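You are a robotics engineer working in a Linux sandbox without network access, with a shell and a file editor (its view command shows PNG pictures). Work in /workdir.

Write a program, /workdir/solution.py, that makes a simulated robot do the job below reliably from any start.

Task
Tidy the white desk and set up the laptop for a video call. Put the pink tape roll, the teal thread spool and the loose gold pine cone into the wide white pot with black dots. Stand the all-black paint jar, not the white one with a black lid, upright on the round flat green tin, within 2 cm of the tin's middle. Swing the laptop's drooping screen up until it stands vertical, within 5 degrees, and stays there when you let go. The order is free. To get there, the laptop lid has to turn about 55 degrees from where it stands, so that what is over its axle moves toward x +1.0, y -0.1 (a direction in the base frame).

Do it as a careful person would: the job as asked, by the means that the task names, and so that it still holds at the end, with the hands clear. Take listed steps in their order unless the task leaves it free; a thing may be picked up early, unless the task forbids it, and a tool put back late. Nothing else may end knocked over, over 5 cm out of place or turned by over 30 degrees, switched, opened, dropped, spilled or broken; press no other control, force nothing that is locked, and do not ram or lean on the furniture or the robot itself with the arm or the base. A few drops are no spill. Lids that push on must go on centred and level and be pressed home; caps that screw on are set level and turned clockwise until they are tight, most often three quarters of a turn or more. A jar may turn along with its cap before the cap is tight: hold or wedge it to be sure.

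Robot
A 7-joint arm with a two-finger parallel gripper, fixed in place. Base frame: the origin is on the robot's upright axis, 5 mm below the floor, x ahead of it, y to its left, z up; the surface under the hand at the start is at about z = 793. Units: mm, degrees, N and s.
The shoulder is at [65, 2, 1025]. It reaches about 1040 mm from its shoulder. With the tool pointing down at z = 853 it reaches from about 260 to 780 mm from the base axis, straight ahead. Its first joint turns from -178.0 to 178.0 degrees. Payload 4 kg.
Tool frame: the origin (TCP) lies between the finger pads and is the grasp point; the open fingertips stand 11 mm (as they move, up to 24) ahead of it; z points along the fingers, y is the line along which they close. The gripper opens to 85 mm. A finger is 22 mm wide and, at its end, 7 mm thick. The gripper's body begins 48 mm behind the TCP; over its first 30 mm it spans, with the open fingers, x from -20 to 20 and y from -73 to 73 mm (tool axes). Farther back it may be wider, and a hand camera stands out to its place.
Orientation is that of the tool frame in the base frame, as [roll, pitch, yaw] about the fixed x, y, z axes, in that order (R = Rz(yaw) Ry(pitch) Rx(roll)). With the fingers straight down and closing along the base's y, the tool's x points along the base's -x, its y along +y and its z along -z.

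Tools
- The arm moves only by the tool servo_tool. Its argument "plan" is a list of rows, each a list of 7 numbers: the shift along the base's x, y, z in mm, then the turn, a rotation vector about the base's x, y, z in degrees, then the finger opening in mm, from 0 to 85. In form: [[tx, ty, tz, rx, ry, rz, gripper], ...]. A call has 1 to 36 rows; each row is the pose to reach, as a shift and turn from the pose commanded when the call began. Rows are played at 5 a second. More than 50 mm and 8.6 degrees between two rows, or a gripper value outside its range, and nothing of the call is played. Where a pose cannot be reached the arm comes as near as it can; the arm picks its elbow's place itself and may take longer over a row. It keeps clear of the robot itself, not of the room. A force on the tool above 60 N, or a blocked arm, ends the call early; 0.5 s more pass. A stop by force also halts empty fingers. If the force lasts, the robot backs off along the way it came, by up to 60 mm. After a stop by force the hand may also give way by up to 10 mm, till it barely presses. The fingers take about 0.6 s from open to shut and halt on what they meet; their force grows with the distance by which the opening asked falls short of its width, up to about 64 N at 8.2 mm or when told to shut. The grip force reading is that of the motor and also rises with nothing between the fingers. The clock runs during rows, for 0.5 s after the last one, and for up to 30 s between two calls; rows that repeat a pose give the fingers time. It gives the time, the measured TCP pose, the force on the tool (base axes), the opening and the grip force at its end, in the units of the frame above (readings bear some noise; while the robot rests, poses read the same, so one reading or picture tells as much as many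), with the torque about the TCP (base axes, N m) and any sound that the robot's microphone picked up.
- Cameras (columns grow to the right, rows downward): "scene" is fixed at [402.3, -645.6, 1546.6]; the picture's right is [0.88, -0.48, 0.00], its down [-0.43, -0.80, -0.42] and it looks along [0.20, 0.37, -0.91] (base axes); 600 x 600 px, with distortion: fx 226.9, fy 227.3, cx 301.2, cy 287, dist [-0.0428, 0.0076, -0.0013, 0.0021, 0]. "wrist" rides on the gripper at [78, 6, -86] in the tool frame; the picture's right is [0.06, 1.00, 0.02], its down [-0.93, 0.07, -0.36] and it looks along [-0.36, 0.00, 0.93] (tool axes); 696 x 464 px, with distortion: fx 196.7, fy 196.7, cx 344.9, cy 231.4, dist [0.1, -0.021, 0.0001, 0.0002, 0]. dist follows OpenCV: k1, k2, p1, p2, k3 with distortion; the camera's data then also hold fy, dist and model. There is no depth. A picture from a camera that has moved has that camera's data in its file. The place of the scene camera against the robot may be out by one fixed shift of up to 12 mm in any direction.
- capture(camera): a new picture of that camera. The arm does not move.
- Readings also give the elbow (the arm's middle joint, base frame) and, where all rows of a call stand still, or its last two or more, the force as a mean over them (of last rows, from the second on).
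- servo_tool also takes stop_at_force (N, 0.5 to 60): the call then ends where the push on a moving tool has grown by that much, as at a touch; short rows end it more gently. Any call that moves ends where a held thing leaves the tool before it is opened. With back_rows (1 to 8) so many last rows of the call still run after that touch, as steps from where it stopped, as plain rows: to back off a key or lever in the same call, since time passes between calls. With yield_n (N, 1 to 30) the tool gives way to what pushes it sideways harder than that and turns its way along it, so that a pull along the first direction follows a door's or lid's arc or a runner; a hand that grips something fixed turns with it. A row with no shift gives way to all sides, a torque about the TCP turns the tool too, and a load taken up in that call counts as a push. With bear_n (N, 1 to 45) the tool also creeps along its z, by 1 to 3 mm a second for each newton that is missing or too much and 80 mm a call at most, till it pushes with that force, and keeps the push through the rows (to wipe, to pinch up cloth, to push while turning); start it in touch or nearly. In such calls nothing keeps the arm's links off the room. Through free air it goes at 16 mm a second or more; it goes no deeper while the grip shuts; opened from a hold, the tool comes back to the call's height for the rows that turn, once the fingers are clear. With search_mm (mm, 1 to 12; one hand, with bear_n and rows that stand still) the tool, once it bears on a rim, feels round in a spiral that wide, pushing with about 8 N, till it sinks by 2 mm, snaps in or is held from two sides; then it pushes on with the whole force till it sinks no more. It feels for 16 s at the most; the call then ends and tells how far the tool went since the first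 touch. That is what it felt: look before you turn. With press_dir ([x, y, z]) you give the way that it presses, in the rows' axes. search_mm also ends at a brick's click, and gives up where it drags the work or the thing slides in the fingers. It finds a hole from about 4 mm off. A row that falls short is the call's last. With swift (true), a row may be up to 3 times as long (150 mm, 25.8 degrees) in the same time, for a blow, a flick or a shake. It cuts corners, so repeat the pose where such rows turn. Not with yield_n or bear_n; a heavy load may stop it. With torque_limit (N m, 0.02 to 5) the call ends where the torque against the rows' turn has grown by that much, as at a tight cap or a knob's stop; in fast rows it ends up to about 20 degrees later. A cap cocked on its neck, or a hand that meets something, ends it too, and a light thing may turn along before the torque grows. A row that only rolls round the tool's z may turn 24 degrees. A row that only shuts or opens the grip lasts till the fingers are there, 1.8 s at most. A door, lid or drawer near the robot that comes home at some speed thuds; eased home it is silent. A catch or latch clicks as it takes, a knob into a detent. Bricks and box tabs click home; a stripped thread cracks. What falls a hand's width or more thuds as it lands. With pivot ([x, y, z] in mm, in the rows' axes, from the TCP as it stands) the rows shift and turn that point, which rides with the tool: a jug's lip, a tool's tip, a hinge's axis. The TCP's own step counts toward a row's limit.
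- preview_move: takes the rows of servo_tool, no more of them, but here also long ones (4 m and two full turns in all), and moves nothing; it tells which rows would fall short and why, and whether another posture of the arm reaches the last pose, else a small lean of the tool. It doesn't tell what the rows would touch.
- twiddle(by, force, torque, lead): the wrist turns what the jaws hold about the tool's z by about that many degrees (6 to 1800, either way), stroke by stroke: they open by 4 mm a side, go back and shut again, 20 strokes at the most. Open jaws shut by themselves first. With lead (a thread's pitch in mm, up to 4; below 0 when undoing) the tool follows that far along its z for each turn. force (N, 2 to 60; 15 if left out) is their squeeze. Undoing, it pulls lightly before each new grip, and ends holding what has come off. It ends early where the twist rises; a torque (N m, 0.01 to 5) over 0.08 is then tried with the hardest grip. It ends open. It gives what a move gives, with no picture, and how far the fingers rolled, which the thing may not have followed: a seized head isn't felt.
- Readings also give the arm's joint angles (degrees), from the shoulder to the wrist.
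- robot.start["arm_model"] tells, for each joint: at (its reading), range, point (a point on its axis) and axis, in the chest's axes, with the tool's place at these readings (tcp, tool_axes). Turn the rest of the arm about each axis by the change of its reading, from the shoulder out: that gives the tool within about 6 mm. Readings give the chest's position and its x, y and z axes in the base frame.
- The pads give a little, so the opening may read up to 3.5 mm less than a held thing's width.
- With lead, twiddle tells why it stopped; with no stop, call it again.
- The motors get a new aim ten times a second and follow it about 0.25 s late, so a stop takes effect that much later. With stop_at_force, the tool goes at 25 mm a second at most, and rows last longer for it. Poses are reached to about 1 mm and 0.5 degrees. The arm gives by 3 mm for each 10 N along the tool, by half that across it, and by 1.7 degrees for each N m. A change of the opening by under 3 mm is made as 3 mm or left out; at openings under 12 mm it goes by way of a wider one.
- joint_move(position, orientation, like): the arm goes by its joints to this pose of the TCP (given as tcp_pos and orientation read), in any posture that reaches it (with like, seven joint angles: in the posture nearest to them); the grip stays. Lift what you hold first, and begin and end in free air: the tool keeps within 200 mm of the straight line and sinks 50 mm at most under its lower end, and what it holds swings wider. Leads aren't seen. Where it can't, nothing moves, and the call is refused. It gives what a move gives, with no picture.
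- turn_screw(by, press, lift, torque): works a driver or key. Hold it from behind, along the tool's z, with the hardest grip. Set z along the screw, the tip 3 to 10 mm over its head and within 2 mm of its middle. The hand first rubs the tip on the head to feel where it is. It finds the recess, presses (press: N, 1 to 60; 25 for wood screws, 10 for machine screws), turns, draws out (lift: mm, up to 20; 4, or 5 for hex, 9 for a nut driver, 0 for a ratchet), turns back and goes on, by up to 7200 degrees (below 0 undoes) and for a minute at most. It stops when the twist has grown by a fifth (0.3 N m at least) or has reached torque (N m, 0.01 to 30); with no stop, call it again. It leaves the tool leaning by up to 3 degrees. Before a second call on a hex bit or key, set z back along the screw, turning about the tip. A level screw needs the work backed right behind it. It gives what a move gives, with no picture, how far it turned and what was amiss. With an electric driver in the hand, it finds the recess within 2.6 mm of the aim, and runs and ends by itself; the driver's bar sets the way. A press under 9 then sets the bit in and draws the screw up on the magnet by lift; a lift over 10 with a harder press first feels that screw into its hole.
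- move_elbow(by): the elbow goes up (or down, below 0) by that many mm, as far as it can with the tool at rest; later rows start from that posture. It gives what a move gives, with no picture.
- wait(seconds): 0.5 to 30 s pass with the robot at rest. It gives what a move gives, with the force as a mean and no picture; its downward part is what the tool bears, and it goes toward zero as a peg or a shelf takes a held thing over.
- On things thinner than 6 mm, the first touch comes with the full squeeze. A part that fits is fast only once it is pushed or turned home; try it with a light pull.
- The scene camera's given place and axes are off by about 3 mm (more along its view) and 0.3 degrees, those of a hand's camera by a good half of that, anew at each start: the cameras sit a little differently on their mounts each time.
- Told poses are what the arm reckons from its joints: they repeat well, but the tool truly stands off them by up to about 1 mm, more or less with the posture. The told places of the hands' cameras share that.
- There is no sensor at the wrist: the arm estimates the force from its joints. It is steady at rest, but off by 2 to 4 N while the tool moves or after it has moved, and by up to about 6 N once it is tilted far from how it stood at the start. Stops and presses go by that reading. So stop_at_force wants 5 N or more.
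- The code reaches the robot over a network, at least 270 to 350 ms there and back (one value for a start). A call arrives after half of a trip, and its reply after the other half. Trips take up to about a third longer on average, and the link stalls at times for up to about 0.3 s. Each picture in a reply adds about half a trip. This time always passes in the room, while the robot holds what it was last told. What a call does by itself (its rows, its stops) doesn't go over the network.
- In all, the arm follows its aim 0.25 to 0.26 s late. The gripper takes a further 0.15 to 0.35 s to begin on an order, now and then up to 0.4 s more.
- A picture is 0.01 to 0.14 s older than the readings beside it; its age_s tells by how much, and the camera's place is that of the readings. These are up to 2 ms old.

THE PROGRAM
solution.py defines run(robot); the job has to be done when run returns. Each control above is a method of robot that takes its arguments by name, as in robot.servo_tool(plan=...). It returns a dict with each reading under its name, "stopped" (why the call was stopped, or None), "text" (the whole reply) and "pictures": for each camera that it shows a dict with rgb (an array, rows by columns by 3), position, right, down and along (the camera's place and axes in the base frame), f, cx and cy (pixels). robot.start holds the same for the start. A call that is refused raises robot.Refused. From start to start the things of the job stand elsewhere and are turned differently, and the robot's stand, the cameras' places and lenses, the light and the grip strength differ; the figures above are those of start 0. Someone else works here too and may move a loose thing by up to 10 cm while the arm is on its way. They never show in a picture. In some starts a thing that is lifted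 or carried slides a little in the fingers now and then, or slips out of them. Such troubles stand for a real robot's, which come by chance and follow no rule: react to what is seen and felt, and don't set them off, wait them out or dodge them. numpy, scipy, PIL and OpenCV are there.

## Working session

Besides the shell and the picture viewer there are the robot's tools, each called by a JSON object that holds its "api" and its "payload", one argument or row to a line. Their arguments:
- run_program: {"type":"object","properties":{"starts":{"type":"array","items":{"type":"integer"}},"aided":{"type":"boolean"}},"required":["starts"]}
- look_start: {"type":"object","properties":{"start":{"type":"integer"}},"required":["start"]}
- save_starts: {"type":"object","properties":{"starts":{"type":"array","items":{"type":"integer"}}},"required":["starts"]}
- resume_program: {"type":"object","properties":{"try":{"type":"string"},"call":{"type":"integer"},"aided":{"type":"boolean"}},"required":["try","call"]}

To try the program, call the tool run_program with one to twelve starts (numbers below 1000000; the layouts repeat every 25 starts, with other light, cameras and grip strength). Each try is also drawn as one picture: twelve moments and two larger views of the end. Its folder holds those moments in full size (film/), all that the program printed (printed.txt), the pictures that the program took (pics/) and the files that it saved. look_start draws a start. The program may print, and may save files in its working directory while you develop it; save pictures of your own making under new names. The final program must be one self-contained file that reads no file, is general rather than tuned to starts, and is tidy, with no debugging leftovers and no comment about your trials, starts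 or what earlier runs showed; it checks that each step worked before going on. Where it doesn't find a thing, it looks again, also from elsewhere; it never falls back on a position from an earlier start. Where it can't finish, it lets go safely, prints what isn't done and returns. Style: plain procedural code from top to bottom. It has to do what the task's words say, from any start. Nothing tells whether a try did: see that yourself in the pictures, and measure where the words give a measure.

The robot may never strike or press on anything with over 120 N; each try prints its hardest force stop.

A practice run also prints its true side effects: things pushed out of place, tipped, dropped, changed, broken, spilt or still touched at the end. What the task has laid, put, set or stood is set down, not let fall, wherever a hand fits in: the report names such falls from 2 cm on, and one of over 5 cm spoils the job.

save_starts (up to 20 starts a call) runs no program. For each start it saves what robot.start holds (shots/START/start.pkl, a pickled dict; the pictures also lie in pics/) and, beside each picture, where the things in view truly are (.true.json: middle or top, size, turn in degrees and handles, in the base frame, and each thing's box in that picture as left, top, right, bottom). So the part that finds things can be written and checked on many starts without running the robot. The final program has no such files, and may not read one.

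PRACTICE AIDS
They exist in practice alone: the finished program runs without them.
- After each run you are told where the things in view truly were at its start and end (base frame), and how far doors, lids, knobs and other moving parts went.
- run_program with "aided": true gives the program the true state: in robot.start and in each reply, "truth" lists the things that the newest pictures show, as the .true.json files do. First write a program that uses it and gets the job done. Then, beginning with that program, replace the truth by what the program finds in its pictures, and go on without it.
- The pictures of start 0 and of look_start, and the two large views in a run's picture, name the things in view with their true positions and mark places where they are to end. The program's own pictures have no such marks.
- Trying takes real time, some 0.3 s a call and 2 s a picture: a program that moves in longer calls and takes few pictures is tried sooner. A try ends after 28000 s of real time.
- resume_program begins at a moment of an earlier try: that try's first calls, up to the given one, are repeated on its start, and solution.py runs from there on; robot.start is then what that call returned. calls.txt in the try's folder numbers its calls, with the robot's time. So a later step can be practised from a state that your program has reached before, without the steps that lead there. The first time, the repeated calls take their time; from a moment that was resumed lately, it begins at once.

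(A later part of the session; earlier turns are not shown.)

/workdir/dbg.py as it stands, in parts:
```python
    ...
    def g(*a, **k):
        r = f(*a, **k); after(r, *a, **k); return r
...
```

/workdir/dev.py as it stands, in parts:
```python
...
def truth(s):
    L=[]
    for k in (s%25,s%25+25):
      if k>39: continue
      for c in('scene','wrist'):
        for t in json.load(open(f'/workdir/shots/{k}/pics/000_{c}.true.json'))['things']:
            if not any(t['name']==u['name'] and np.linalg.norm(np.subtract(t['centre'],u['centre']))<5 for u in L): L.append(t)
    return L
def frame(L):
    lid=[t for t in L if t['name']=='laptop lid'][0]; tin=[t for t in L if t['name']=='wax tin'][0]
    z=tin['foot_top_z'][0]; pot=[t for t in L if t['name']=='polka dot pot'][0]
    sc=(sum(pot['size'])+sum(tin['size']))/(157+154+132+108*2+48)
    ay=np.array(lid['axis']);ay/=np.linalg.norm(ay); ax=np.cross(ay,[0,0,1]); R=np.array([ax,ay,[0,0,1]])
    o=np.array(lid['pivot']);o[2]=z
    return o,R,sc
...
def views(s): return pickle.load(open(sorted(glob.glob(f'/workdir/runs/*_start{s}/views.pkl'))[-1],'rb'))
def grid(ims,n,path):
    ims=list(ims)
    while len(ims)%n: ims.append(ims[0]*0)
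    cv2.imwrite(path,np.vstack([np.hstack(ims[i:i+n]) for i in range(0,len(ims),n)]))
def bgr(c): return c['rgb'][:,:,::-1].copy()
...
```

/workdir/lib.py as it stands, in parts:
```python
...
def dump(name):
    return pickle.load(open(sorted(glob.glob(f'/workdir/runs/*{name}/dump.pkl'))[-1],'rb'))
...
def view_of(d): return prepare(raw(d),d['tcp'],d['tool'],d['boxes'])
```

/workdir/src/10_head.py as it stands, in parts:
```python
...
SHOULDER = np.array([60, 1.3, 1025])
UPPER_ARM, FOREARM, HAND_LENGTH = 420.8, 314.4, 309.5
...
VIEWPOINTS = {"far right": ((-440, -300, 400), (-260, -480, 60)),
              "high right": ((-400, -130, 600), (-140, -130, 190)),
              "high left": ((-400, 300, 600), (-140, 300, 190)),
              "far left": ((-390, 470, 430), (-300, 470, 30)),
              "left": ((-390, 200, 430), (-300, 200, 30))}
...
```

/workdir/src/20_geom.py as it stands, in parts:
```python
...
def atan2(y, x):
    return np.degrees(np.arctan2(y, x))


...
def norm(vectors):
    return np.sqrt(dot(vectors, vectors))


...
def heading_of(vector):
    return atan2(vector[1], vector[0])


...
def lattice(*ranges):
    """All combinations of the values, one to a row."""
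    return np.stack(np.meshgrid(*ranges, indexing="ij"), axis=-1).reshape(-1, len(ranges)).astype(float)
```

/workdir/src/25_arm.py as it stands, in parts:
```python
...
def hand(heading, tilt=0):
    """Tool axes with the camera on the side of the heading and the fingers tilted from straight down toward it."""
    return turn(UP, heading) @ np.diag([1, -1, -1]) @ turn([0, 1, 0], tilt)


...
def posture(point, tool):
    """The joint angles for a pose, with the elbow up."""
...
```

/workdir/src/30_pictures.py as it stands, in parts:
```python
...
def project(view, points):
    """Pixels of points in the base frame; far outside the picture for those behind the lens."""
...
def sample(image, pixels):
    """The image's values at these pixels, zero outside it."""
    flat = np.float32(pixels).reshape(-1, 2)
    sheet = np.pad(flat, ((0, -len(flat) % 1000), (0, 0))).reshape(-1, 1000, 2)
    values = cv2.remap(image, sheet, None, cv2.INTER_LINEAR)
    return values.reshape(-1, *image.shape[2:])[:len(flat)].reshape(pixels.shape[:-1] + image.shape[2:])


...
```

{"api": "run_program", "payload": {
  "starts": [250,260,270,255],
  "aided": true
}}

```text
start 250: the program ran to its end; ended at 741 s after 265 calls; force stops 0; side effects: none; picture: runs/029_start250/film.png
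truly, at the start (base frame, mm): paper tape roll middle [416.0, 48.0, 801.0], turned 151.0 degrees; polka dot pot middle [432.0, -683.0, 858.0], turned 84.0 degrees; thread spool middle [372.0, 181.0, 822.0], turned 11.0 degrees; pine cone middle [494.0, 121.0, 826.0], turned 2.0 degrees; chalk paint pot middle [444.0, 203.0, 832.0], turned 153.0 degrees; wax tin middle [546.0, 239.0, 817.0], turned -108.0 degrees; laptop lid middle [636.0, -224.0, 974.0], turned to 35.0 degrees (shut 0.0, open 125.0); note slip middle [403.0, -81.0, 793.0], its own corners [[362.0, -15.0, 793.0], [359.0, -146.0, 793.0], [443.0, -147.0, 793.0], [446.0, -16.0, 793.0]], 100% lying open; chalk paint pot middle [656.0, 145.0, 832.0], turned -91.0 degrees; laptop middle [610.0, -221.0, 879.0], turned -95.0 degrees; note slip middle [400.0, -228.0, 793.0], its own corners [[355.0, -165.0, 793.0], [362.0, -296.0, 793.0], [445.0, -291.0, 793.0], [439.0, -160.0, 793.0]], 100% lying open
truly, at the end (base frame, mm): paper tape roll middle [451.0, -694.0, 807.0], turned 113.0 degrees; polka dot pot middle [432.0, -683.0, 858.0], turned 84.0 degrees; thread spool middle [436.0, -642.0, 814.0], turned 87.0 degrees; pine cone middle [457.0, -710.0, 848.0], turned 73.0 degrees; chalk paint pot middle [547.0, 238.0, 880.0], turned -38.0 degrees; wax tin middle [546.0, 240.0, 817.0], turned -108.0 degrees; laptop lid middle [750.0, -234.0, 1035.0], turned to 89.3 degrees (shut 0.0, open 125.0); note slip middle [403.0, -81.0, 793.0], its own corners [[362.0, -15.0, 793.0], [359.0, -146.0, 793.0], [443.0, -147.0, 793.0], [446.0, -16.0, 793.0]], 100% lying open; note slip middle [400.0, -228.0, 793.0], its own corners [[355.0, -165.0, 793.0], [362.0, -296.0, 793.0], [445.0, -291.0, 793.0], [439.0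, -160.0, 793.0]], 100% lying open; chalk paint pot middle [656.0, 145.0, 832.0], turned -91.0 degrees
truly, parts that move: laptop lid turns from 0 (shut) to 125 (open) degrees: 35 at the start, 35 to 89.3 on the way, 89.3 at the end; laptop power key slides from 0 (shut) to 3 (open) mm: -0 at the start, -0 to -0 on the way, -0 at the end; arm lamp switch turns from -9 (shut) to 9 (open) degrees: -9 at the start, -9 to -9 on the way, -9 at the end
STOP 117 move<pick_up<stand_jar_on_tin stopped in row 2: the held thing left the tool; the commanded pose is 
Trouble with the jar: a move ended early (stopped in row 2: the held thing left the tool; the commanded pose is now the measured one)
All done.
p 42.5 [0,-1];p 48.7 [0,-1];p 56.4 [0,-1];p 63.8 [-1,-1];p 71.2 [-2,-1];p 78.6 [-1,-1];p 86.0 [-1,-1];p 89.7 [-1,-1] ['screen', 'jar', 'jar', 'tape', 'spool', 'cone']

start 260: the program ran to its end; ended at 643 s after 234 calls; force stops 0; side effects: none; picture: runs/029_start260/film.png
truly, at the start (base frame, mm): paper tape roll middle [437.0, 41.0, 700.0], turned -141.0 degrees; polka dot pot middle [398.0, -616.0, 751.0], turned -170.0 degrees; thread spool middle [531.0, 31.0, 719.0], turned 122.0 degrees; pine cone middle [464.0, 132.0, 723.0], turned -101.0 degrees; chalk paint pot middle [442.0, 225.0, 728.0], turned -36.0 degrees; wax tin middle [548.0, 180.0, 714.0], turned -103.0 degrees; laptop lid middle [626.0, -232.0, 852.0], turned to 35.0 degrees (shut 0.0, open 125.0); laptop middle [604.0, -228.0, 768.0], turned -100.0 degrees; laptop riser middle [602.0, -227.0, 726.0], turned -100.0 degrees; note slip middle [433.0, -87.0, 693.0], its own corners [[402.0, -25.0, 693.0], [389.0, -140.0, 693.0], [463.0, -149.0, 693.0], [476.0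, -33.0, 693.0]], 100% lying open; note slip middle [418.0, -216.0, 693.0], its own corners [[383.0, -156.0, 693.0], [379.0, -272.0, 693.0], [453.0, -276.0, 693.0], [458.0, -159.0, 694.0]], 100% lying open; laptop power key middle [479.0, -370.0, 777.0], slid to -0.0 (shut 0.0, open 3.0); acrylic paint bottle middle [805.0, -149.0, 1178.0], turned -128.0 degrees; acrylic paint bottle middle [805.0, -189.0, 1178.0], turned -89.0 degrees; acrylic paint bottle middle [813.0, -110.0, 1178.0], turned -129.0 degrees; acrylic paint bottle middle [796.0, -234.0, 1178.0], turned -113.0 degrees
truly, at the end (base frame, mm): paper tape roll middle [402.0, -626.0, 705.0], turned 14.0 degrees; polka dot pot middle [399.0, -617.0, 751.0], turned -170.0 degrees; pine cone middle [426.0, -628.0, 741.0], turned 87.0 degrees; chalk paint pot middle [548.0, 179.0, 771.0], turned 81.0 degrees; wax tin middle [548.0, 180.0, 714.0], turned -103.0 degrees; laptop lid middle [680.0, -241.0, 906.0], turned to 87.7 degrees (shut 0.0, open 125.0); note slip middle [432.0, -87.0, 693.0], its own corners [[402.0, -25.0, 693.0], [389.0, -140.0, 693.0], [463.0, -148.0, 693.0], [476.0, -33.0, 693.0]], 100% lying open; laptop middle [559.0, -223.0, 768.0], turned -98.0 degrees; note slip middle [418.0, -216.0, 693.0], its own corners [[383.0, -156.0, 693.0], [379.0, -272.0, 693.0], [453.0, -276.0, 693.0], [458.0, -159.0, 694.0]], 100% lying open; laptop riser middle [558.0, -222.0, 726.0], turned -98.0 degrees; chalk paint pot middle [676.0, 92.0, 728.0], turned -96.0 degrees; laptop power key middle [440.0, -370.0, 777.0], slid to -0.0 (shut 0.0, open 3.0)
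truly, parts that move: laptop lid turns from 0 (shut) to 125 (open) degrees: 35 at the start, 35 to 87.7 on the way, 87.7 at the end; laptop power key slides from 0 (shut) to 3 (open) mm: -0 at the start, -0 to -0 on the way, -0 at the end; left under-shelf basket slides from 0 (shut) to 149 (open) mm: 0 at the start, 0 to 0 on the way, 0 at the end; arm lamp switch turns from -9 (shut) to 9 (open) degrees: -9 at the start, -9 to -9 on the way, -9 at the end
All done.
p 36.0 [3,0];F 53.8 [1,2];F 63.6 [-2,2];D 55.9 [7,-1];F 74.8 [-37,-2];S 82.1 [-41,-3];S 88.0 [-45,-5] ['screen', 'tape', 'spool', 'cone', 'jar']

start 270: the program ran to its end; ended at 702 s after 229 calls; force stops 1, the hardest at 60 N; side effects: none; picture: runs/029_start270/film.png
truly, at the start (base frame, mm): paper tape roll middle [377.0, 113.0, 706.0], turned 69.0 degrees; polka dot pot middle [526.0, -541.0, 758.0], turned 82.0 degrees; thread spool middle [338.0, 150.0, 725.0], turned 43.0 degrees; pine cone middle [450.0, 103.0, 729.0], turned -141.0 degrees; chalk paint pot middle [395.0, 232.0, 734.0], turned 99.0 degrees; wax tin middle [504.0, 270.0, 720.0], turned -96.0 degrees; laptop lid middle [627.0, -136.0, 858.0], turned to 35.0 degrees (shut 0.0, open 125.0); laptop power key middle [509.0, -301.0, 783.0], slid to -0.0 (shut 0.0, open 3.0); paint brush middle [663.0, -450.0, 842.0], turned -40.0 degrees; paint brush middle [639.0, -448.0, 817.0], turned -31.0 degrees; paint brush middle [650.0, -461.0, 832.0], turned -34.0 degrees; paint brush middle [652.0, -436.0, 820.0], turned 36.0 degrees; bead jar middle [538.0, -403.0, 743.0], turned -35.0 degrees; paint brush middle [661.0, -474.0, 836.0], turned -13.0 degrees; paint brush middle [676.0, -439.0,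 823.0], turned -41.0 degrees; paint brush middle [687.0, -452.0, 832.0], turned -39.0 degrees
truly, at the end (base frame, mm): polka dot pot middle [526.0, -541.0, 758.0], turned 81.0 degrees; chalk paint pot middle [506.0, 272.0, 777.0], turned -131.0 degrees; wax tin middle [505.0, 271.0, 720.0], turned -96.0 degrees; laptop lid middle [701.0, -134.0, 912.0], turned to 88.9 degrees (shut 0.0, open 125.0); note slip middle [406.0, -30.0, 699.0], its own corners [[364.0, 25.0, 699.0], [374.0, -92.0, 699.0], [448.0, -85.0, 699.0], [438.0, 31.0, 699.0]], 100% lying open; note slip middle [417.0, -161.0, 699.0], its own corners [[371.0, -109.0, 699.0], [389.0, -224.0, 699.0], [463.0, -213.0, 699.0], [445.0, -97.0, 700.0]], 100% lying open; chalk paint pot middle [611.0, 193.0, 734.0], turned -85.0 degrees; laptop middle [576.0, -136.0, 773.0], turned -89.0 degrees; laptop riser middle [601.0, -136.0, 732.0], turned -89.0 degrees
truly, parts that move: laptop lid turns from 0 (shut) to 125 (open) degrees: 35 at the start, 35 to 88.9 on the way, 88.9 at the end; laptop power key slides from 0 (shut) to 3 (open) mm: -0 at the start, -0 to -0 on the way, -0 at the end; left under-shelf basket slides from 0 (shut) to 150 (open) mm: 0 at the start, 0 to 0 on the way, 0 at the end; arm lamp switch turns from -9 (shut) to 9 (open) degrees: -9 at the start, -9 to -9 on the way, -9 at the end
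STOP 69 lever<lever_from_side stopped in row 3: the force on the tool passed its limit at 60 N (the 
All done.
p 35.3 [1,-1];F 54.1 [1,0];F 64.9 [0,0];D 64.3 [-27,0];S 89.2 [-27,0] ['screen', 'jar', 'tape', 'spool', 'cone']

start 255: the program ran to its end; ended at 613 s after 232 calls; force stops 0; side effects: none; picture: runs/029_start255/film.png
truly, at the start (base frame, mm): paper tape roll middle [620.0, 110.0, 814.0], turned 5.0 degrees; polka dot pot middle [587.0, -611.0, 873.0], turned 164.0 degrees; thread spool middle [440.0, 202.0, 836.0], turned 146.0 degrees; pine cone middle [519.0, 187.0, 841.0], turned 34.0 degrees; chalk paint pot middle [430.0, 281.0, 846.0], turned 97.0 degrees; wax tin middle [597.0, 316.0, 831.0], turned -69.0 degrees; laptop lid middle [733.0, -153.0, 992.0], turned to 35.0 degrees (shut 0.0, open 125.0); laptop power key middle [595.0, -340.0, 906.0], slid to -0.0 (shut 0.0, open 3.0); paper tape roll middle [317.0, -468.0, 868.0], turned -86.0 degrees; note slip middle [502.0, -327.0, 807.0], its own corners [[447.0, -271.0, 807.0], [474.0, -401.0, 807.0], [558.0, -384.0, 807.0], [530.0, -253.0, 807.0]], 100% lying open; note slip middle [492.0, -178.0, 807.0], its own corners [[441.0, -117.0, 807.0], [459.0, -250.0, 807.0], [544.0, -238.0, 807.0], [525.0, -106.0, 807.0]], 100% lying open; clear tub middle [151.0, -457.0, 891.0], turned -142.0 degrees; computer mouse middle [489.0, -471.0, 825.0], turned -82.0 degrees; bead jar middle [622.0, -464.0, 857.0], turned -104.0 degrees; laptop middle [707.0, -153.0, 895.0], turned -90.0 degrees; note slip middle [482.0, -28.0, 807.0], its own corners [[435.0, 36.0, 807.0], [444.0, -98.0, 807.0], [529.0, -92.0, 807.0], [520.0, 41.0, 807.0]], 100% lying open
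truly, at the end (base frame, mm): polka dot pot middle [587.0, -611.0, 873.0], turned 164.0 degrees; pine cone middle [617.0, -646.0, 860.0], turned -20.0 degrees; chalk paint pot middle [599.0, 313.0, 896.0], turned -153.0 degrees; wax tin middle [597.0, 316.0, 831.0], turned -69.0 degrees; laptop lid middle [827.0, -152.0, 1054.0], turned to 88.6 degrees (shut 0.0, open 125.0); note slip middle [482.0, -28.0, 807.0], its own corners [[435.0, 36.0, 807.0], [444.0, -98.0, 807.0], [529.0, -92.0, 807.0], [520.0, 41.0, 807.0]], 100% lying open; note slip middle [492.0, -178.0, 807.0], its own corners [[441.0, -117.0, 807.0], [459.0, -250.0, 807.0], [544.0, -238.0, 807.0], [525.0, -106.0, 807.0]], 100% lying open; chalk paint pot middle [720.0, 224.0, 846.0], turned -86.0 degrees
truly, parts that move: laptop lid turns from 0 (shut) to 125 (open) degrees: 35 at the start, 35 to 88.6 on the way, 88.6 at the end; laptop power key slides from 0 (shut) to 3 (open) mm: -0 at the start, -0 to -0 on the way, -0 at the end; arm lamp switch turns from -9 (shut) to 9 (open) degrees: -9 at the start, -9 to -9 on the way, -9 at the end
STOP 68 lever<lever_from_side stopped in row 36: the arm was blocked (hand on something outside); th
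STOP 81 lever<lever_from_side stopped in row 36: the arm was blocked (hand on something outside); th
All done.
p 35.7 [0,-1];F 44.4 [0,-1];F 67.2 [-1,0];D 65.6 [-23,0];S 84.1 [-23,1];S 88.9 [-23,1] ['screen', 'tape', 'jar', 'spool', 'cone']
```

```bash
cd /workdir && grep -E "^lid|draw_laptop|lever" runs/029_start260/log.txt | grep -v travel | head -60 | cut -c1-170; echo; grep -E "^lid|lever_from_side|draw_lap" runs/029_start270/log.txt | head -22 | cut -c1-200
```

```text
lid 29.8 [0, 0] err -5.2 [-4, 0, 1]
lid 35.4 [0, 0] err 0.4 [-1, 3, 0]
lid 36.0 [3, 0] err 0.3 [-1, 2, -1]
   29 s lever<lever_from_front t93 [580, -130, 807] [-1, 2, 0] 0.0 39.1 [-14, 42, 1, 131, 1, -38, 129]  
   30 s lever<lever_from_front t96 [587, -132, 800] [-8, 2, 42] 0.0 39.1 [-13, 45, 1, 132, 1, -45, 128]  
   31 s lever<lever_from_front t104 [599, -135, 802] [3, -1, 44] 0.0 39.8 [-16, 40, -2, 105, 4, 15, 127]  
   32 s lever<lever_from_front t106 [585, -131, 812] [-2, 2, 0] 0.0 39.3 [-16, 38, -3, 105, 5, 20, 126]  
   33 s move<lever<lever_from_front t108 [516, -114, 872] [1, 2, 0] 0.0 39.2 [-17, 25, -4, 115, 5, 23, 126]  
   34 s move<lever_from_front t110 [497, -109, 1022] [-1, 1, 1] 0.0 39.1 [-18, 10, -5, 103, 1, 50, 129]  
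lid 53.8 [1, 2] err 0.2 [-1, 3, -1]
   42 s lever<lever_from_front t134 [582, -129, 812] [-2, 2, -2] 0.0 55.2 [-14, 36, 0, 116, 0, 1, 50]  
   43 s lever<lever_from_front t136 [590, -131, 802] [-7, 4, 43] 0.0 55.4 [-13, 38, 1, 117, 0, -5, 50]  
   44 s lever<lever_from_front t144 [596, -132, 802] [2, -1, 42] 0.0 56.1 [-14, 40, 0, 102, 1, 22, 49]  
   45 s lever<lever_from_front t146 [583, -130, 812] [0, 2, 0] 0.0 55.4 [-15, 39, -1, 101, 1, 26, 50]  
   46 s move<lever<lever_from_front t148 [515, -113, 872] [0, 1, -1] 0.0 55.6 [-16, 26, -2, 112, 1, 29, 50]  
   47 s move<lever_from_front t150 [496, -108, 1022] [0, 2, 1] 0.0 55.8 [-17, 11, -3, 100, 0, 55, 50]  
lid 63.6 [-2, 2] err -0.5 [-1, 4, -1]
   56 s move<draw_laptop_near t179 [622, -225, 991] [-2, 2, 0] 50.4 0.0 [-26, 26, -1, 89, -10, 40, 112]  
   57 s set_gap<draw_laptop_near t180 [623, -226, 993] [1, 2, 2] 7.5 37.7 [-27, 26, -1, 88, -10, 40, 113]  
   58 s draw_laptop_near t183 [592, -224, 992] [3, 1, 2] 7.5 38.0 [-28, 23, -2, 94, -11, 38, 113]  
   59 s set_gap<draw_laptop_near t185 [592, -224, 992] [0, 1, -1] 49.9 0.1 [-28, 23, -2, 94, -11, 38, 113]  
   60 s move<draw_laptop_near t188 [561, -217, 1052] [0, 1, 1] 49.9 0.1 [-29, 16, -2, 93, -10, 46, 112]  
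lid 55.9 [7, -1] err -7.8 [38, -3, -1]
   68 s lever<lever_from_front t210 [590, -133, 813] [-1, 1, 0] 0.0 55.5 [-14, 37, 0, 111, 1, 8, 49]  
   69 s lever<lever_from_front t213 [597, -135, 802] [-7, 3, 44] 0.0 55.9 [-14, 39, 1, 112, 1, 3, 49]  
   70 s lever<lever_from_front t221 [602, -136, 802] [-1, 4, 45] 0.0 55.3 [-14, 41, 0, 100, 2, 23, 49]  
   71 s lever<lever_from_front t223 [588, -133, 811] [-1, 2, 0] 0.0 55.7 [-15, 39, -1, 100, 1, 27, 49]  
   72 s move<lever<lever_from_front t225 [520, -116, 871] [2, 2, 0] 0.0 55.5 [-16, 26, -2, 111, 2, 29, 49]  
   73 s move<lever_from_front t226 [501, -111, 1021] [1, 1, -1] 0.0 56.1 [-17, 12, -3, 99, 1, 55, 50]  
lid 74.8 [-37, -2] err 0.4 [-3, 3, 0]
   82 s lever<lever_from_side t251 [625, -60, 813] [0, 3, 0] 0.0 55.5 [-18, 42, -1, 99, -43, 30, 96]  
   83 s lever<lever_from_side t254 [630, -61, 802] [-5, 2, 44] 0.0 56.0 [-20, 44, -4, 100, -45, 26, 99]  
   84 s lever<lever_from_side t262 [625, -61, 802] [-6, 3, 44] 0.0 59.9 [-16, 44, 2, 96, -39, 34, 90]  
   85 s lever<lever_from_side t264 [618, -58, 815] [2, 1, 0] 0.0 55.7 [-15, 42, 3, 95, -37, 37, 87]  
   86 s move<lever<lever_from_side t266 [549, -46, 875] [0, 0, 0] 0.0 55.7 [-16, 30, 3, 107, -35, 39, 87]  
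lid 82.1 [-41, -3] err 0.3 [-2, 2, 0]
   95 s lever<lever_from_side t292 [622, -60, 813] [0, 0, -1] 0.0 50.7 [-17, 44, -1, 91, -29, 41, 80]  
   96 s lever<lever_from_side t294 [629, -61, 802] [-6, 2, 42] 0.0 51.2 [-18, 46, -2, 92, -30, 37, 82]  
   97 s lever<lever_from_side t302 [622, -61, 802] [-5, 1, 46] 0.0 50.6 [-17, 46, -1, 89, -27, 42, 78]  
   98 s lever<lever_from_side t304 [614, -58, 814] [0, 0, 1] 0.0 51.5 [-16, 45, 0, 89, -26, 45, 76]  
   99 s move<lever<lever_from_side t306 [544, -47, 874] [-1, 1, 2] 0.0 51.1 [-18, 32, -1, 101, -26, 46, 77]  
lid 88.0 [-45, -5] err 0.3 [-3, 1, 0]
lid 88.0 [-45, -5] err 0.3 [-2, 1, 0]
lid 88.1 [-45, -5] err 0.4 [-3, 1, 0]
lid 87.9 [-45, -4] err 0.2 [-2, 2, 0]
lid 88.0 [-45, -4] err 0.3 [-2, 2, 0]
lid 88.1 [-45, -4] err 0.4 [-3, 2, 1]

lid 35.3 [0, 0] err 0.3 [-2, 0, 2]
lid 35.3 [0, 0] err 0.3 [-2, 0, 1]
lid 35.3 [1, -1] err 0.3 [-2, -1, 0]
lid 54.1 [1, 0] err 0.1 [-2, 0, -1]
lid 64.9 [0, 0] err 0.5 [-3, 0, -1]
   54 s travel<draw_laptop_near t171 [595, -136, 1072] [0, 1, -1] 50.4 0.0 [111, -40, 92, 88, 48, 66, 70]  
   55 j take_posture<travel<draw_laptop_near t178 [595, -136, 1073] [1, 2, 0] 50.4 0.0 [-18, 17, 1, 87, -10, 53, 114]  
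   56 s move<draw_laptop_near t180 [628, -135, 999] [2, 0, -1] 50.4 0.0 [-18, 24, 0, 91, -11, 42, 115]  
   57 s set_gap<draw_laptop_near t182 [629, -135, 1000] [5, 0, 0] 7.6 56.8 [-18, 24, -1, 91, -11, 42, 115]  
   58 s draw_laptop_near t184 [600, -135, 999] [12, 1, -1] 7.6 56.6 [-20, 20, -2, 96, -12, 40, 117]  
   59 s set_gap<draw_laptop_near t186 [599, -135, 999] [3, 0, 0] 50.4 0.1 [-20, 20, -2, 96, -12, 39, 118]  
   60 s move<draw_laptop_near t188 [564, -136, 1064] [3, -1, -2] 50.4 0.0 [-22, 13, -1, 93, -11, 50, 117]  
lid 64.3 [-27, 0] err 0.3 [-1, -1, -1]
   66 s travel<lever<lever_from_side t205 [477, 32, 895] [1, 1, 1] 0.0 47.8 [116, -31, 117, 135, 37, 5, 32]  
   67 j take_posture<travel<lever<lever_from_side t212 [478, 30, 896] [2, 0, -1] 0.0 48.6 [-14, 18, 1, 134, -82, 26, 146]  
   68 s lever<lever_from_side t215 [598, 34, 815] [1, 1, 0] 0.0 48.2 [-11, 39, -2, 117, -95, 22, 156]  
   69 s lever<lever_from_side t216 [598, 33, 810] [2, -2, 3] 6.5 0.1 [-10, 39, -1, 117, -98, 23, 159] stopped in row 3: the force on the tool passed its limit at 60 N (the  
   70 s lever<lever_from_side t225 [608, 33, 808] [0, 0, 48] 1.2 6.0 [6, 46, 21, 90, -45, 53, 91]  
   71 s lever<lever_from_side t227 [598, 34, 820] [0, 0, -2] 0.0 0.1 [6, 45, 22, 90, -42, 55, 88]  
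   72 s move<lever<lever_from_side t229 [529, 32, 880] [3, -1, -3] 0.0 0.0 [8, 33, 24, 101, -39, 56, 89]  
lid 89.2 [-27, 0] err 0.3 [-1, 0, -1]
lid 89.2 [-27, 0] err 0.3 [-1, 0, -1]
```

View /workdir/runs/029_start260/film.png

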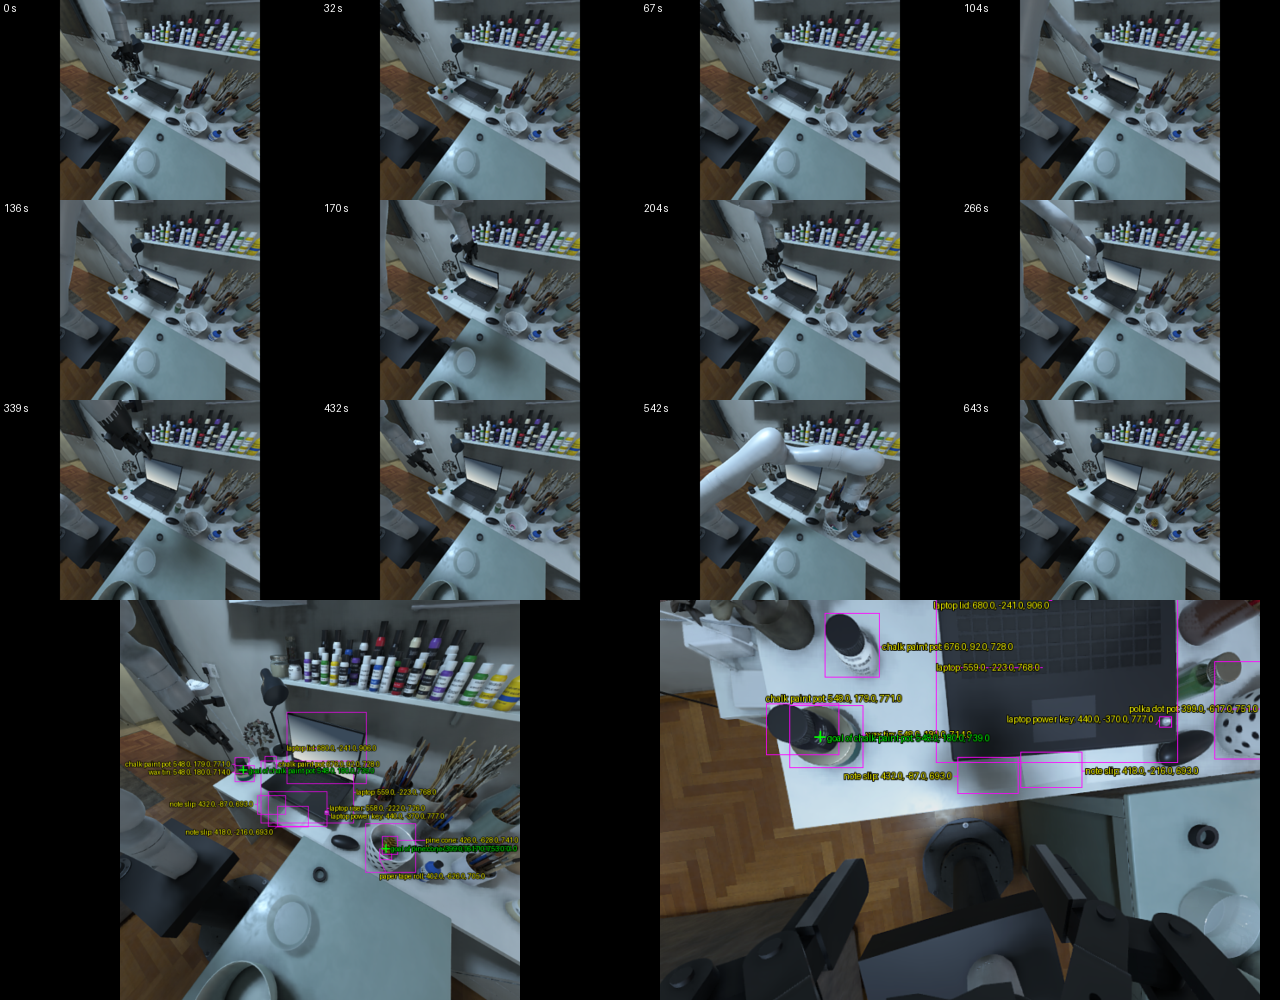

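```bash
cd /workdir && cat > rep.py <<'E'
# compact report on the logs of runs
import sys,glob,re,collections,numpy as np
for pat in sys.argv[1:]:
  for f in sorted(glob.glob(f'/workdir/runs/{pat}*/log.txt')):
    L=open(f).read().splitlines(); out=collections.defaultdict(list); g=[]; seen=set(); misc=[]
    for l in L:
        m=re.match(r'(spot|rings) ([a-z ]+) \[([\d, ]+)\] ([-\d.]+)(?:.*err \[(.*)\])?',l)
        if m:
            e=np.hypot(*[int(x) for x in m[5].split(',')[:2]]) if m[5] else -1
            out[m[1][0]+('c' if ',' not in m[3] else '')+'.'+m[2].replace('white jar','wj')].append((float(m[4]),e))
        if l.startswith('lid'): seen=set()
        if l.startswith('grasp') and l.split()[1] not in seen:
            g.append(('|' if not seen else '')+l.split()[1][0]+l.split()[2]); seen.add(l.split()[1])
    print(f.split('/')[-2],''.join(g))
    s=''
    for k,v in sorted(out.items()):
        good=[x for x in v if 0<=x[1]<15]; bad=[x for x in v if not 0<=x[1]<15]
        s+=f' {k}'+(' %.2f e%d'%(min(x[0] for x in good),max(x[1] for x in good)) if good else '')+(' (%.2f)'%max(x[0] for x in bad) if bad and max(x[0] for x in bad)>0 else '')+';'
    print('  ',s.replace('0.','.'))
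E
python rep.py 029
```

```text
029_start250 |j1|j1|t0s0c6|s0c6|c6
    r.jar .71 e5; r.pot .73 e1; r.tin .74 e4; rc.jar .94 e2; rc.pot .74 e4; rc.tin 1.00 e3; s.cone .73 e2 (.51); s.jar .67 e4; s.pot .12 e10; s.spool .40 e4 (.26); s.tape .61 e3; s.tin .54 e3; s.wj .30 e3; sc.cone .85 e4; sc.spool .43 e3; sc.tape .78 e3;
029_start255 |t31s8c0j5|j6|s0c0|c0
    r.jar .61 e4; r.pot .76 e2; r.tin .67 e3; rc.jar .98 e2; rc.pot .69 e1; rc.tin .92 e3; s.cone .77 e1 (.57); s.jar .70 e2; s.pot .13 e14; s.spool .46 e1 (.26); s.tape .42 e3; s.tin .51 e2; s.wj .36 e4; sc.cone .86 e1; sc.spool .46 e2; sc.tape .73 e2;
029_start260 |t3s7c4j8|s7c4j9|c4j9|j4
    r.jar .77 e3; r.pot .79 e3; r.tin .81 e2; rc.jar .96 e1; rc.pot .76 e1; rc.tin .92 e0; s.cone .67 e12 (.15); s.jar .65 e3; s.pot .44 e5; s.spool .50 e12 (.12); s.tape .38 e3; s.tin .52 e5; s.wj .79 e2; sc.cone .85 e1; sc.spool .52 e1; sc.tape .84 e1;
029_start270 |j0|t1s9c4|s1c2|c2
    r.jar .76 e2; r.pot .69 e3; r.tin .71 e2; rc.jar .94 e1; rc.pot .73 e1; rc.tin 1.00 e2; s.cone .78 e2 (.19); s.jar .70 e1; s.pot .41 e4 (.12); s.spool .36 e2 (.32); s.tape .26 e3; s.tin .57 e2; s.wj .49 e1; sc.cone .85 e1; sc.spool .46 e1; sc.tape .83 e1;
```

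```bash
cd /workdir && for s in 250 255 270; do echo $s; grep -E "^spot pot|^spot cone|^spot spool" runs/029_start$s/log.txt | awk '{k=$2; print}' | grep -E "^spot pot|cone.* 0\.[45]|spool.* 0\.(2[4-9]|3)" | cut -c1-130; done; cat > sv.py <<'E'
# sv.py run tint views... : shows views with a tint
from lib import *
import sys
ims=[]
for a in sys.argv[1:]:
    n,kind,*ks=a.split(':'); D=dump(n)
    for k in ks:
        v=view_of(D[int(k)]); im=np.float32(bgr(v)); im*=220/np.percentile(im,97); im*=(0.6+0.4*v['free'][...,None])
        if kind: t=v['tints'][kind][...,None]*0.55; im=im*(1-t)+t*[0,0,255]
        im=np.uint8(np.clip(im,0,255)); cv2.putText(im,n[-3:]+' '+k,(5,20),0,.6,(0,255,255),2); ims.append(im)
grid(ims,2,'v/a.png')
E
python sv.py start250:pot:24:25 start270:pot:18:19
```

```text
250
spot pot [24, 25] 0.17 [441, -684, 858] [0. 0. 1.] err [9, -1, 0] tilt 0
spot pot [30, 31] 0.12 [429, -693, 858] [0. 0. 1.] err [-3, -10, 0] tilt 0
spot pot [37, 38] 0.20 [435, -690, 858] [0. 0. 1.] err [3, -7, 0] tilt 0
spot pot [42, 43] 0.59 [431, -681, 858] [0. 0. 1.] err [-1, 2, 0] tilt 0
spot pot [49, 50] 0.60 [428, -674, 858] [0. 0. 1.] err [-4, 9, 0] tilt 0
spot pot [56, 57] 0.60 [429, -673, 858] [0. 0. 1.] err [-3, 10, 0] tilt 0
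spot spool [56, 57] 0.25 [506, -503, 807] [-0.5  0.9 -0. ] err [70, 139, -7] tilt 90
spot pot [63, 64] 0.57 [423, -679, 858] [0. 0. 1.] err [-9, 4, 0] tilt 0
spot spool [63, 64] 0.26 [506, -503, 807] [-0.5  0.9 -0. ] err [70, 139, -7] tilt 90
spot cone [63, 64] 0.51 [472, -742, 816] [-0.8  0.6 -0. ] err [15, -32, -32] tilt 0
255
spot pot [20, 21] 0.25 [590, -608, 877] [0. 0. 1.] err [3, 3, 4] tilt 0
spot pot [27, 28] 0.20 [594, -609, 877] [0. 0. 1.] err [7, 2, 4] tilt 0
spot pot [34, 35] 0.13 [588, -624, 877] [0. 0. 1.] err [1, -13, 4] tilt 0
spot pot [39, 40] 0.49 [588, -606, 877] [0. 0. 1.] err [1, 5, 4] tilt 0
spot pot [48, 49] 0.53 [591, -605, 877] [0. 0. 1.] err [4, 6, 4] tilt 0
spot spool [48, 49] 0.26 [613, -464, 825] [-0.5  0.9 -0. ] err [65, 144, -3] tilt 90
spot pot [55, 56] 0.44 [573, -606, 877] [0. 0. 1.] err [-14, 5, 4] tilt 0
spot spool [55, 56] 0.26 [613, -463, 825] [-0.5  0.9 -0. ] err [65, 145, -3] tilt 90
spot cone [55, 56] 0.57 [633, -670, 844] [0. 0. 1.] err [16, -24, -16] tilt 19
270
spot pot [18, 19] 0.12 [703, -482, 759] [0. 0. 1.] err [177, 59, 1] tilt 0
spot spool [19, 20, 21, 22] 0.37 [339, 148, 726] [0. 0. 1.] err [1, -2, 1] tilt 0
spot pot [25, 26] 0.04 [509, -553, 759] [0. 0. 1.] err [-17, -12, 1] tilt 0
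spot spool [26, 27, 28, 29] 0.36 [338, 150, 726] [0. 0. 1.] err [0, 0, 1] tilt 0
spot pot [30, 31] 0.45 [524, -544, 759] [0. 0. 1.] err [-2, -3, 1] tilt 0
spot pot [37, 38] 0.51 [524, -540, 759] [0. 0. 1.] err [-2, 1, 1] tilt 0
spot pot [44, 45] 0.43 [525, -544, 759] [0. 0. 1.] err [-2, -3, 1] tilt 0
spot spool [45, 46, 47, 48] 0.06 [458, 243, 713] [-0.9  0.3 -0. ] err [-81, 795, -32] tilt 0
spot spool [44, 45] 0.32 [551, -568, 726] [0. 0. 1.] err [12, -16, -19] tilt 0
spot pot [51, 52] 0.41 [523, -544, 759] [0. 0. 1.] err [-3, -3, 1] tilt 0
```

View /workdir/v/a.png

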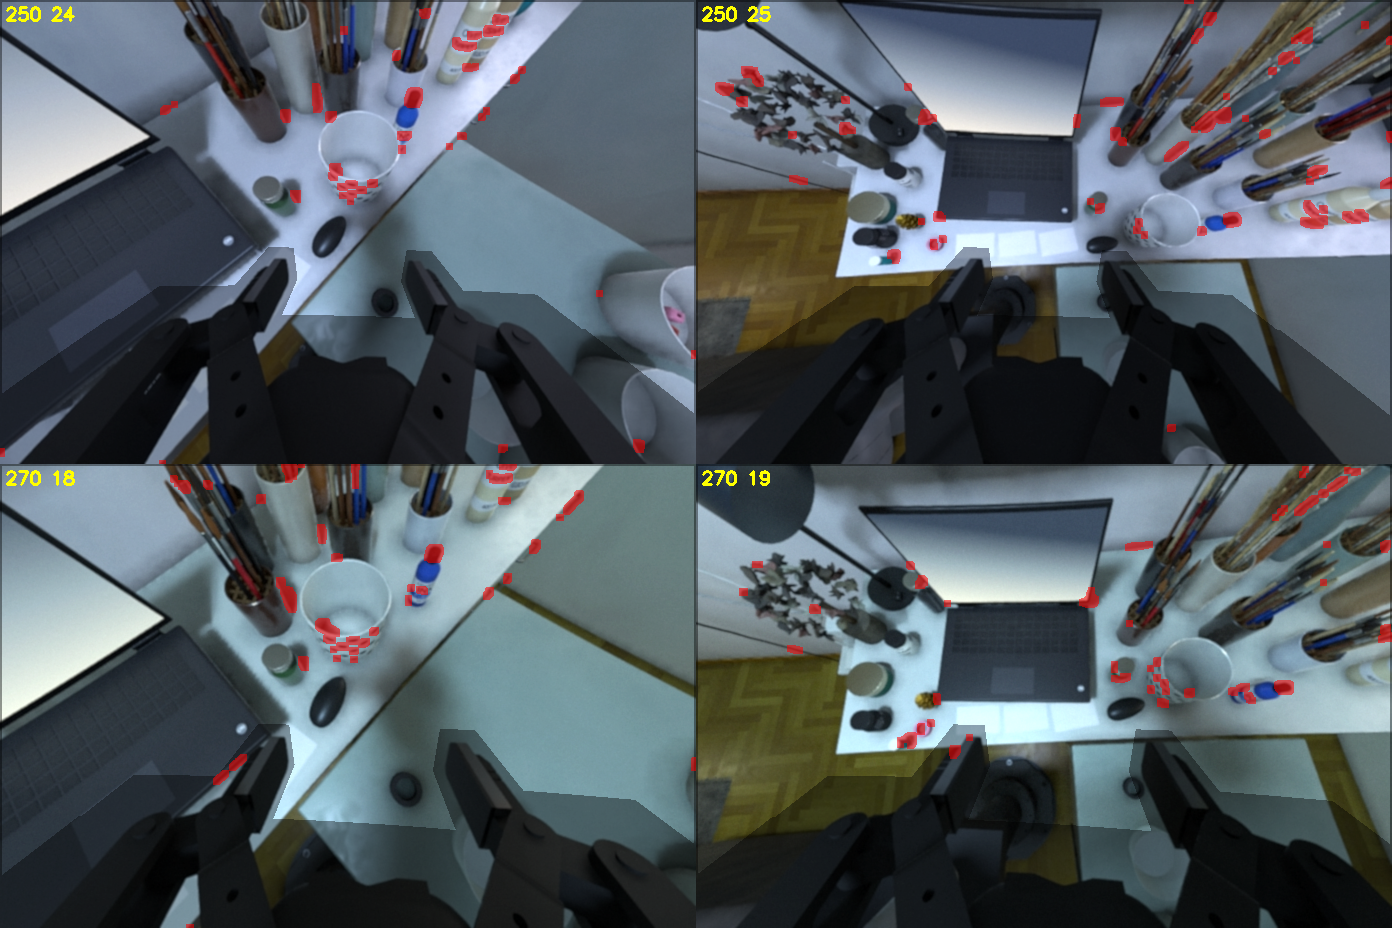

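```bash
cd /workdir && cat > t19.py <<'E'
from lib import *
for n in ('026_start204','028_start211','028_start228','start250','start255','start260','start270'):
    D=dump(n); out=[]
    for name,k in (('thread spool',6),('thread spool',5),('bead jar',3),('wax tin',7)):
        d=D[k]; v=view_of(d); T=[t for dd in D[1:8] for t in dd['truth'] or [] if t['name']==name]
        if not T: out.append('-'); continue
        t=min(T,key=lambda t:norm(t['centre']-v['eye'])); 
        white = np.median(v["colour"][v["shade"] * v["free"] > 0.75], axis=0)
        px=project(v,np.array(t['centre'])+lattice(*[np.linspace(-1,1,9)]*3)*np.array(t['size'])/2)
        r,g,b=(sample(v['colour'],px)/white+0.04).T; R,Y=np.log(r/g),np.log(g/b); m=R<-0.2
        out.append('%s R%.2f Y%s'%(name[-5:],np.median(R[m]),np.percentile(Y[m],[10,50,90]).round(2).tolist()) if m.sum()>3 else 'none')
    print(n[-3:],*out)
np.set_printoptions(precision=2)
for name,vp in (('fr',((-490,-220,320),(-260,-480,60))),('fr2',((-470,-210,330),(-300,-470,30)))):
    o=[]
    for s in range(25):
        O,R,sc=dev.frame(dev.truth(s)); e,t=(np.array(vp)*[sc,sc,1])@R+O; si=t-e; tool=hand(heading_of(si),atan2(norm(si[:2]),-si[2])+12); p=e-tool@[79,0,-84]
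        o.append('%d/%d'%(norm(p-HAND_LENGTH*tool[:,2]-SHOULDER),posture(p,tool)[5]))
    print(name,*o)
E
python t19.py | sed 's/\(\.[0-9][0-9]\)[0-9]*/\1/g'
```

```text
204 spool R-0.47 Y[-0.04, -0.02, -0.0] none d jar R-0.33 Y[0.16, 0.29, 0.39] x tin R-0.38 Y[0.02, 0.08, 0.11]
211 spool R-0.85 Y[0.05, 0.07, 0.09] none d jar R-0.30 Y[0.22, 0.3, 0.4] x tin R-0.40 Y[0.03, 0.06, 0.09]
228 none none d jar R-0.29 Y[0.24, 0.31, 0.38] x tin R-0.27 Y[0.03, 0.06, 0.09]
250 none none d jar R-0.28 Y[0.2, 0.26, 0.31] x tin R-0.31 Y[-0.0, 0.03, 0.07]
255 spool R-0.39 Y[-0.03, -0.02, -0.01] none d jar R-0.29 Y[0.16, 0.22, 0.32] x tin R-0.38 Y[0.02, 0.08, 0.11]
260 spool R-0.70 Y[-0.04, -0.03, -0.02] spool R-0.27 Y[-0.0, 0.01, 0.02] d jar R-0.31 Y[0.18, 0.26, 0.38] x tin R-0.28 Y[-0.02, 0.01, 0.03]
270 spool R-0.40 Y[-0.03, -0.01, 0.0] none d jar R-0.30 Y[0.17, 0.25, 0.34] x tin R-0.30 Y[0.04, 0.06, 0.09]
fr 249/-47 172/-70 228/-52 213/-50 247/-43 270/-40 229/-50 205/-56 221/-49 242/-43 185/-76 226/-59 195/-54 269/-45 229/-47 190/-65 215/-45 236/-44 233/-48 219/-54 181/-75 256/-49 239/-51 197/-66 245/-56
fr2 265/-26 199/-45 245/-32 240/-29 279/-26 300/-24 251/-29 229/-34 258/-31 270/-24 210/-51 248/-39 218/-31 280/-24 255/-27 234/-43 248/-26 261/-24 253/-27 242/-33 198/-52 273/-30 259/-31 223/-43 274/-37
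```

```bash
cd /workdir && cat > t20.py <<'E'
from lib import *
F=[dev.frame(dev.truth(s)) for s in range(25)]
VP=dict(VIEWPOINTS); VP['far right']=((-400,-170,340),(-290,-450,30))
for name,vp in VP.items():
  for aside in ((0,0,0),(-30,70,-50),(0,-110,30),(-20,-110,-50)):
    o=[]
    for O,R,sc in F:
      for sq in (3,20):
        e,t=(np.add(vp,aside)*[sc,sc,1])@R+O; si=t-e; tool=hand(heading_of(si),atan2(norm(si[:2]),-si[2])+sq); p=e-tool@[79,0,-84]
        o.append([norm(p-HAND_LENGTH*tool[:,2]-SHOULDER),*posture(p,tool)[5:],p[2]-O[2]])
    print(name,aside,np.min(o,0).round(),np.max(o,0).round())
for n in ('026_start204','028_start211','028_start228','start250','start255','start260','start270'):
    d=dump(n)[3]; print(round(d['job']['squint']),round(d['picture']['f']),end='; ')
E
python t20.py
```

```text
far right (0, 0, 0) [ 246.  -57. -131.  225.] [392.  40.  40. 233.]
far right (-30, 70, -50) [ 201.  -68. -146.  175.] [324.  44.  50. 183.]
far right (0, -110, 30) [ 298.  -45. -109.  255.] [456.  31.  59. 263.]
far right (-20, -110, -50) [267. -61.  -0. 175.] [404. -12.  69. 183.]
high right (0, 0, 0) [448.  57.  48. 485.] [621.  95.  86. 487.]
high right (-30, 70, -50) [368.  48.  44. 435.] [539.  88.  93. 437.]
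high right (0, -110, 30) [529.  68.  52. 515.] [705. 108.  84. 517.]
high right (-20, -110, -50) [469.  61.  64. 435.] [642.  94.  98. 437.]
high left (0, 0, 0) [392.  48. -71. 485.] [571.  87. -32. 487.]
high left (-30, 70, -50) [368.  52. -92. 435.] [544.  87. -52. 437.]
high left (0, -110, 30) [402.  44. -44. 515.] [581.  85.  -1. 517.]
high left (-20, -110, -50) [320.  31. -59. 435.] [499.  75.  -1. 437.]
far left (0, 0, 0) [401.  48. -86. 317.] [588.  81. -49. 329.]
far left (-30, 70, -50) [ 411.   46. -100.  267.] [594.  77. -60. 279.]
far left (0, -110, 30) [364.  46. -72. 347.] [549.  82. -35. 359.]
far left (-20, -110, -50) [297.  34. -91. 267.] [481.  69. -40. 279.]
left (0, 0, 0) [293.  30. -41. 317.] [484.  76.  -4. 329.]
left (-30, 70, -50) [254.  27. -75. 267.] [439.  69. -24. 279.]
left (0, -110, 30) [323.  37.  -2. 347.] [511.  82.  46. 359.]
left (-20, -110, -50) [246.  19.  -3. 267.] [433.  69.  59. 279.]
-4 186; -9 288; -12 267; -3 166; -4 170; -7 245; -7 221; 
```

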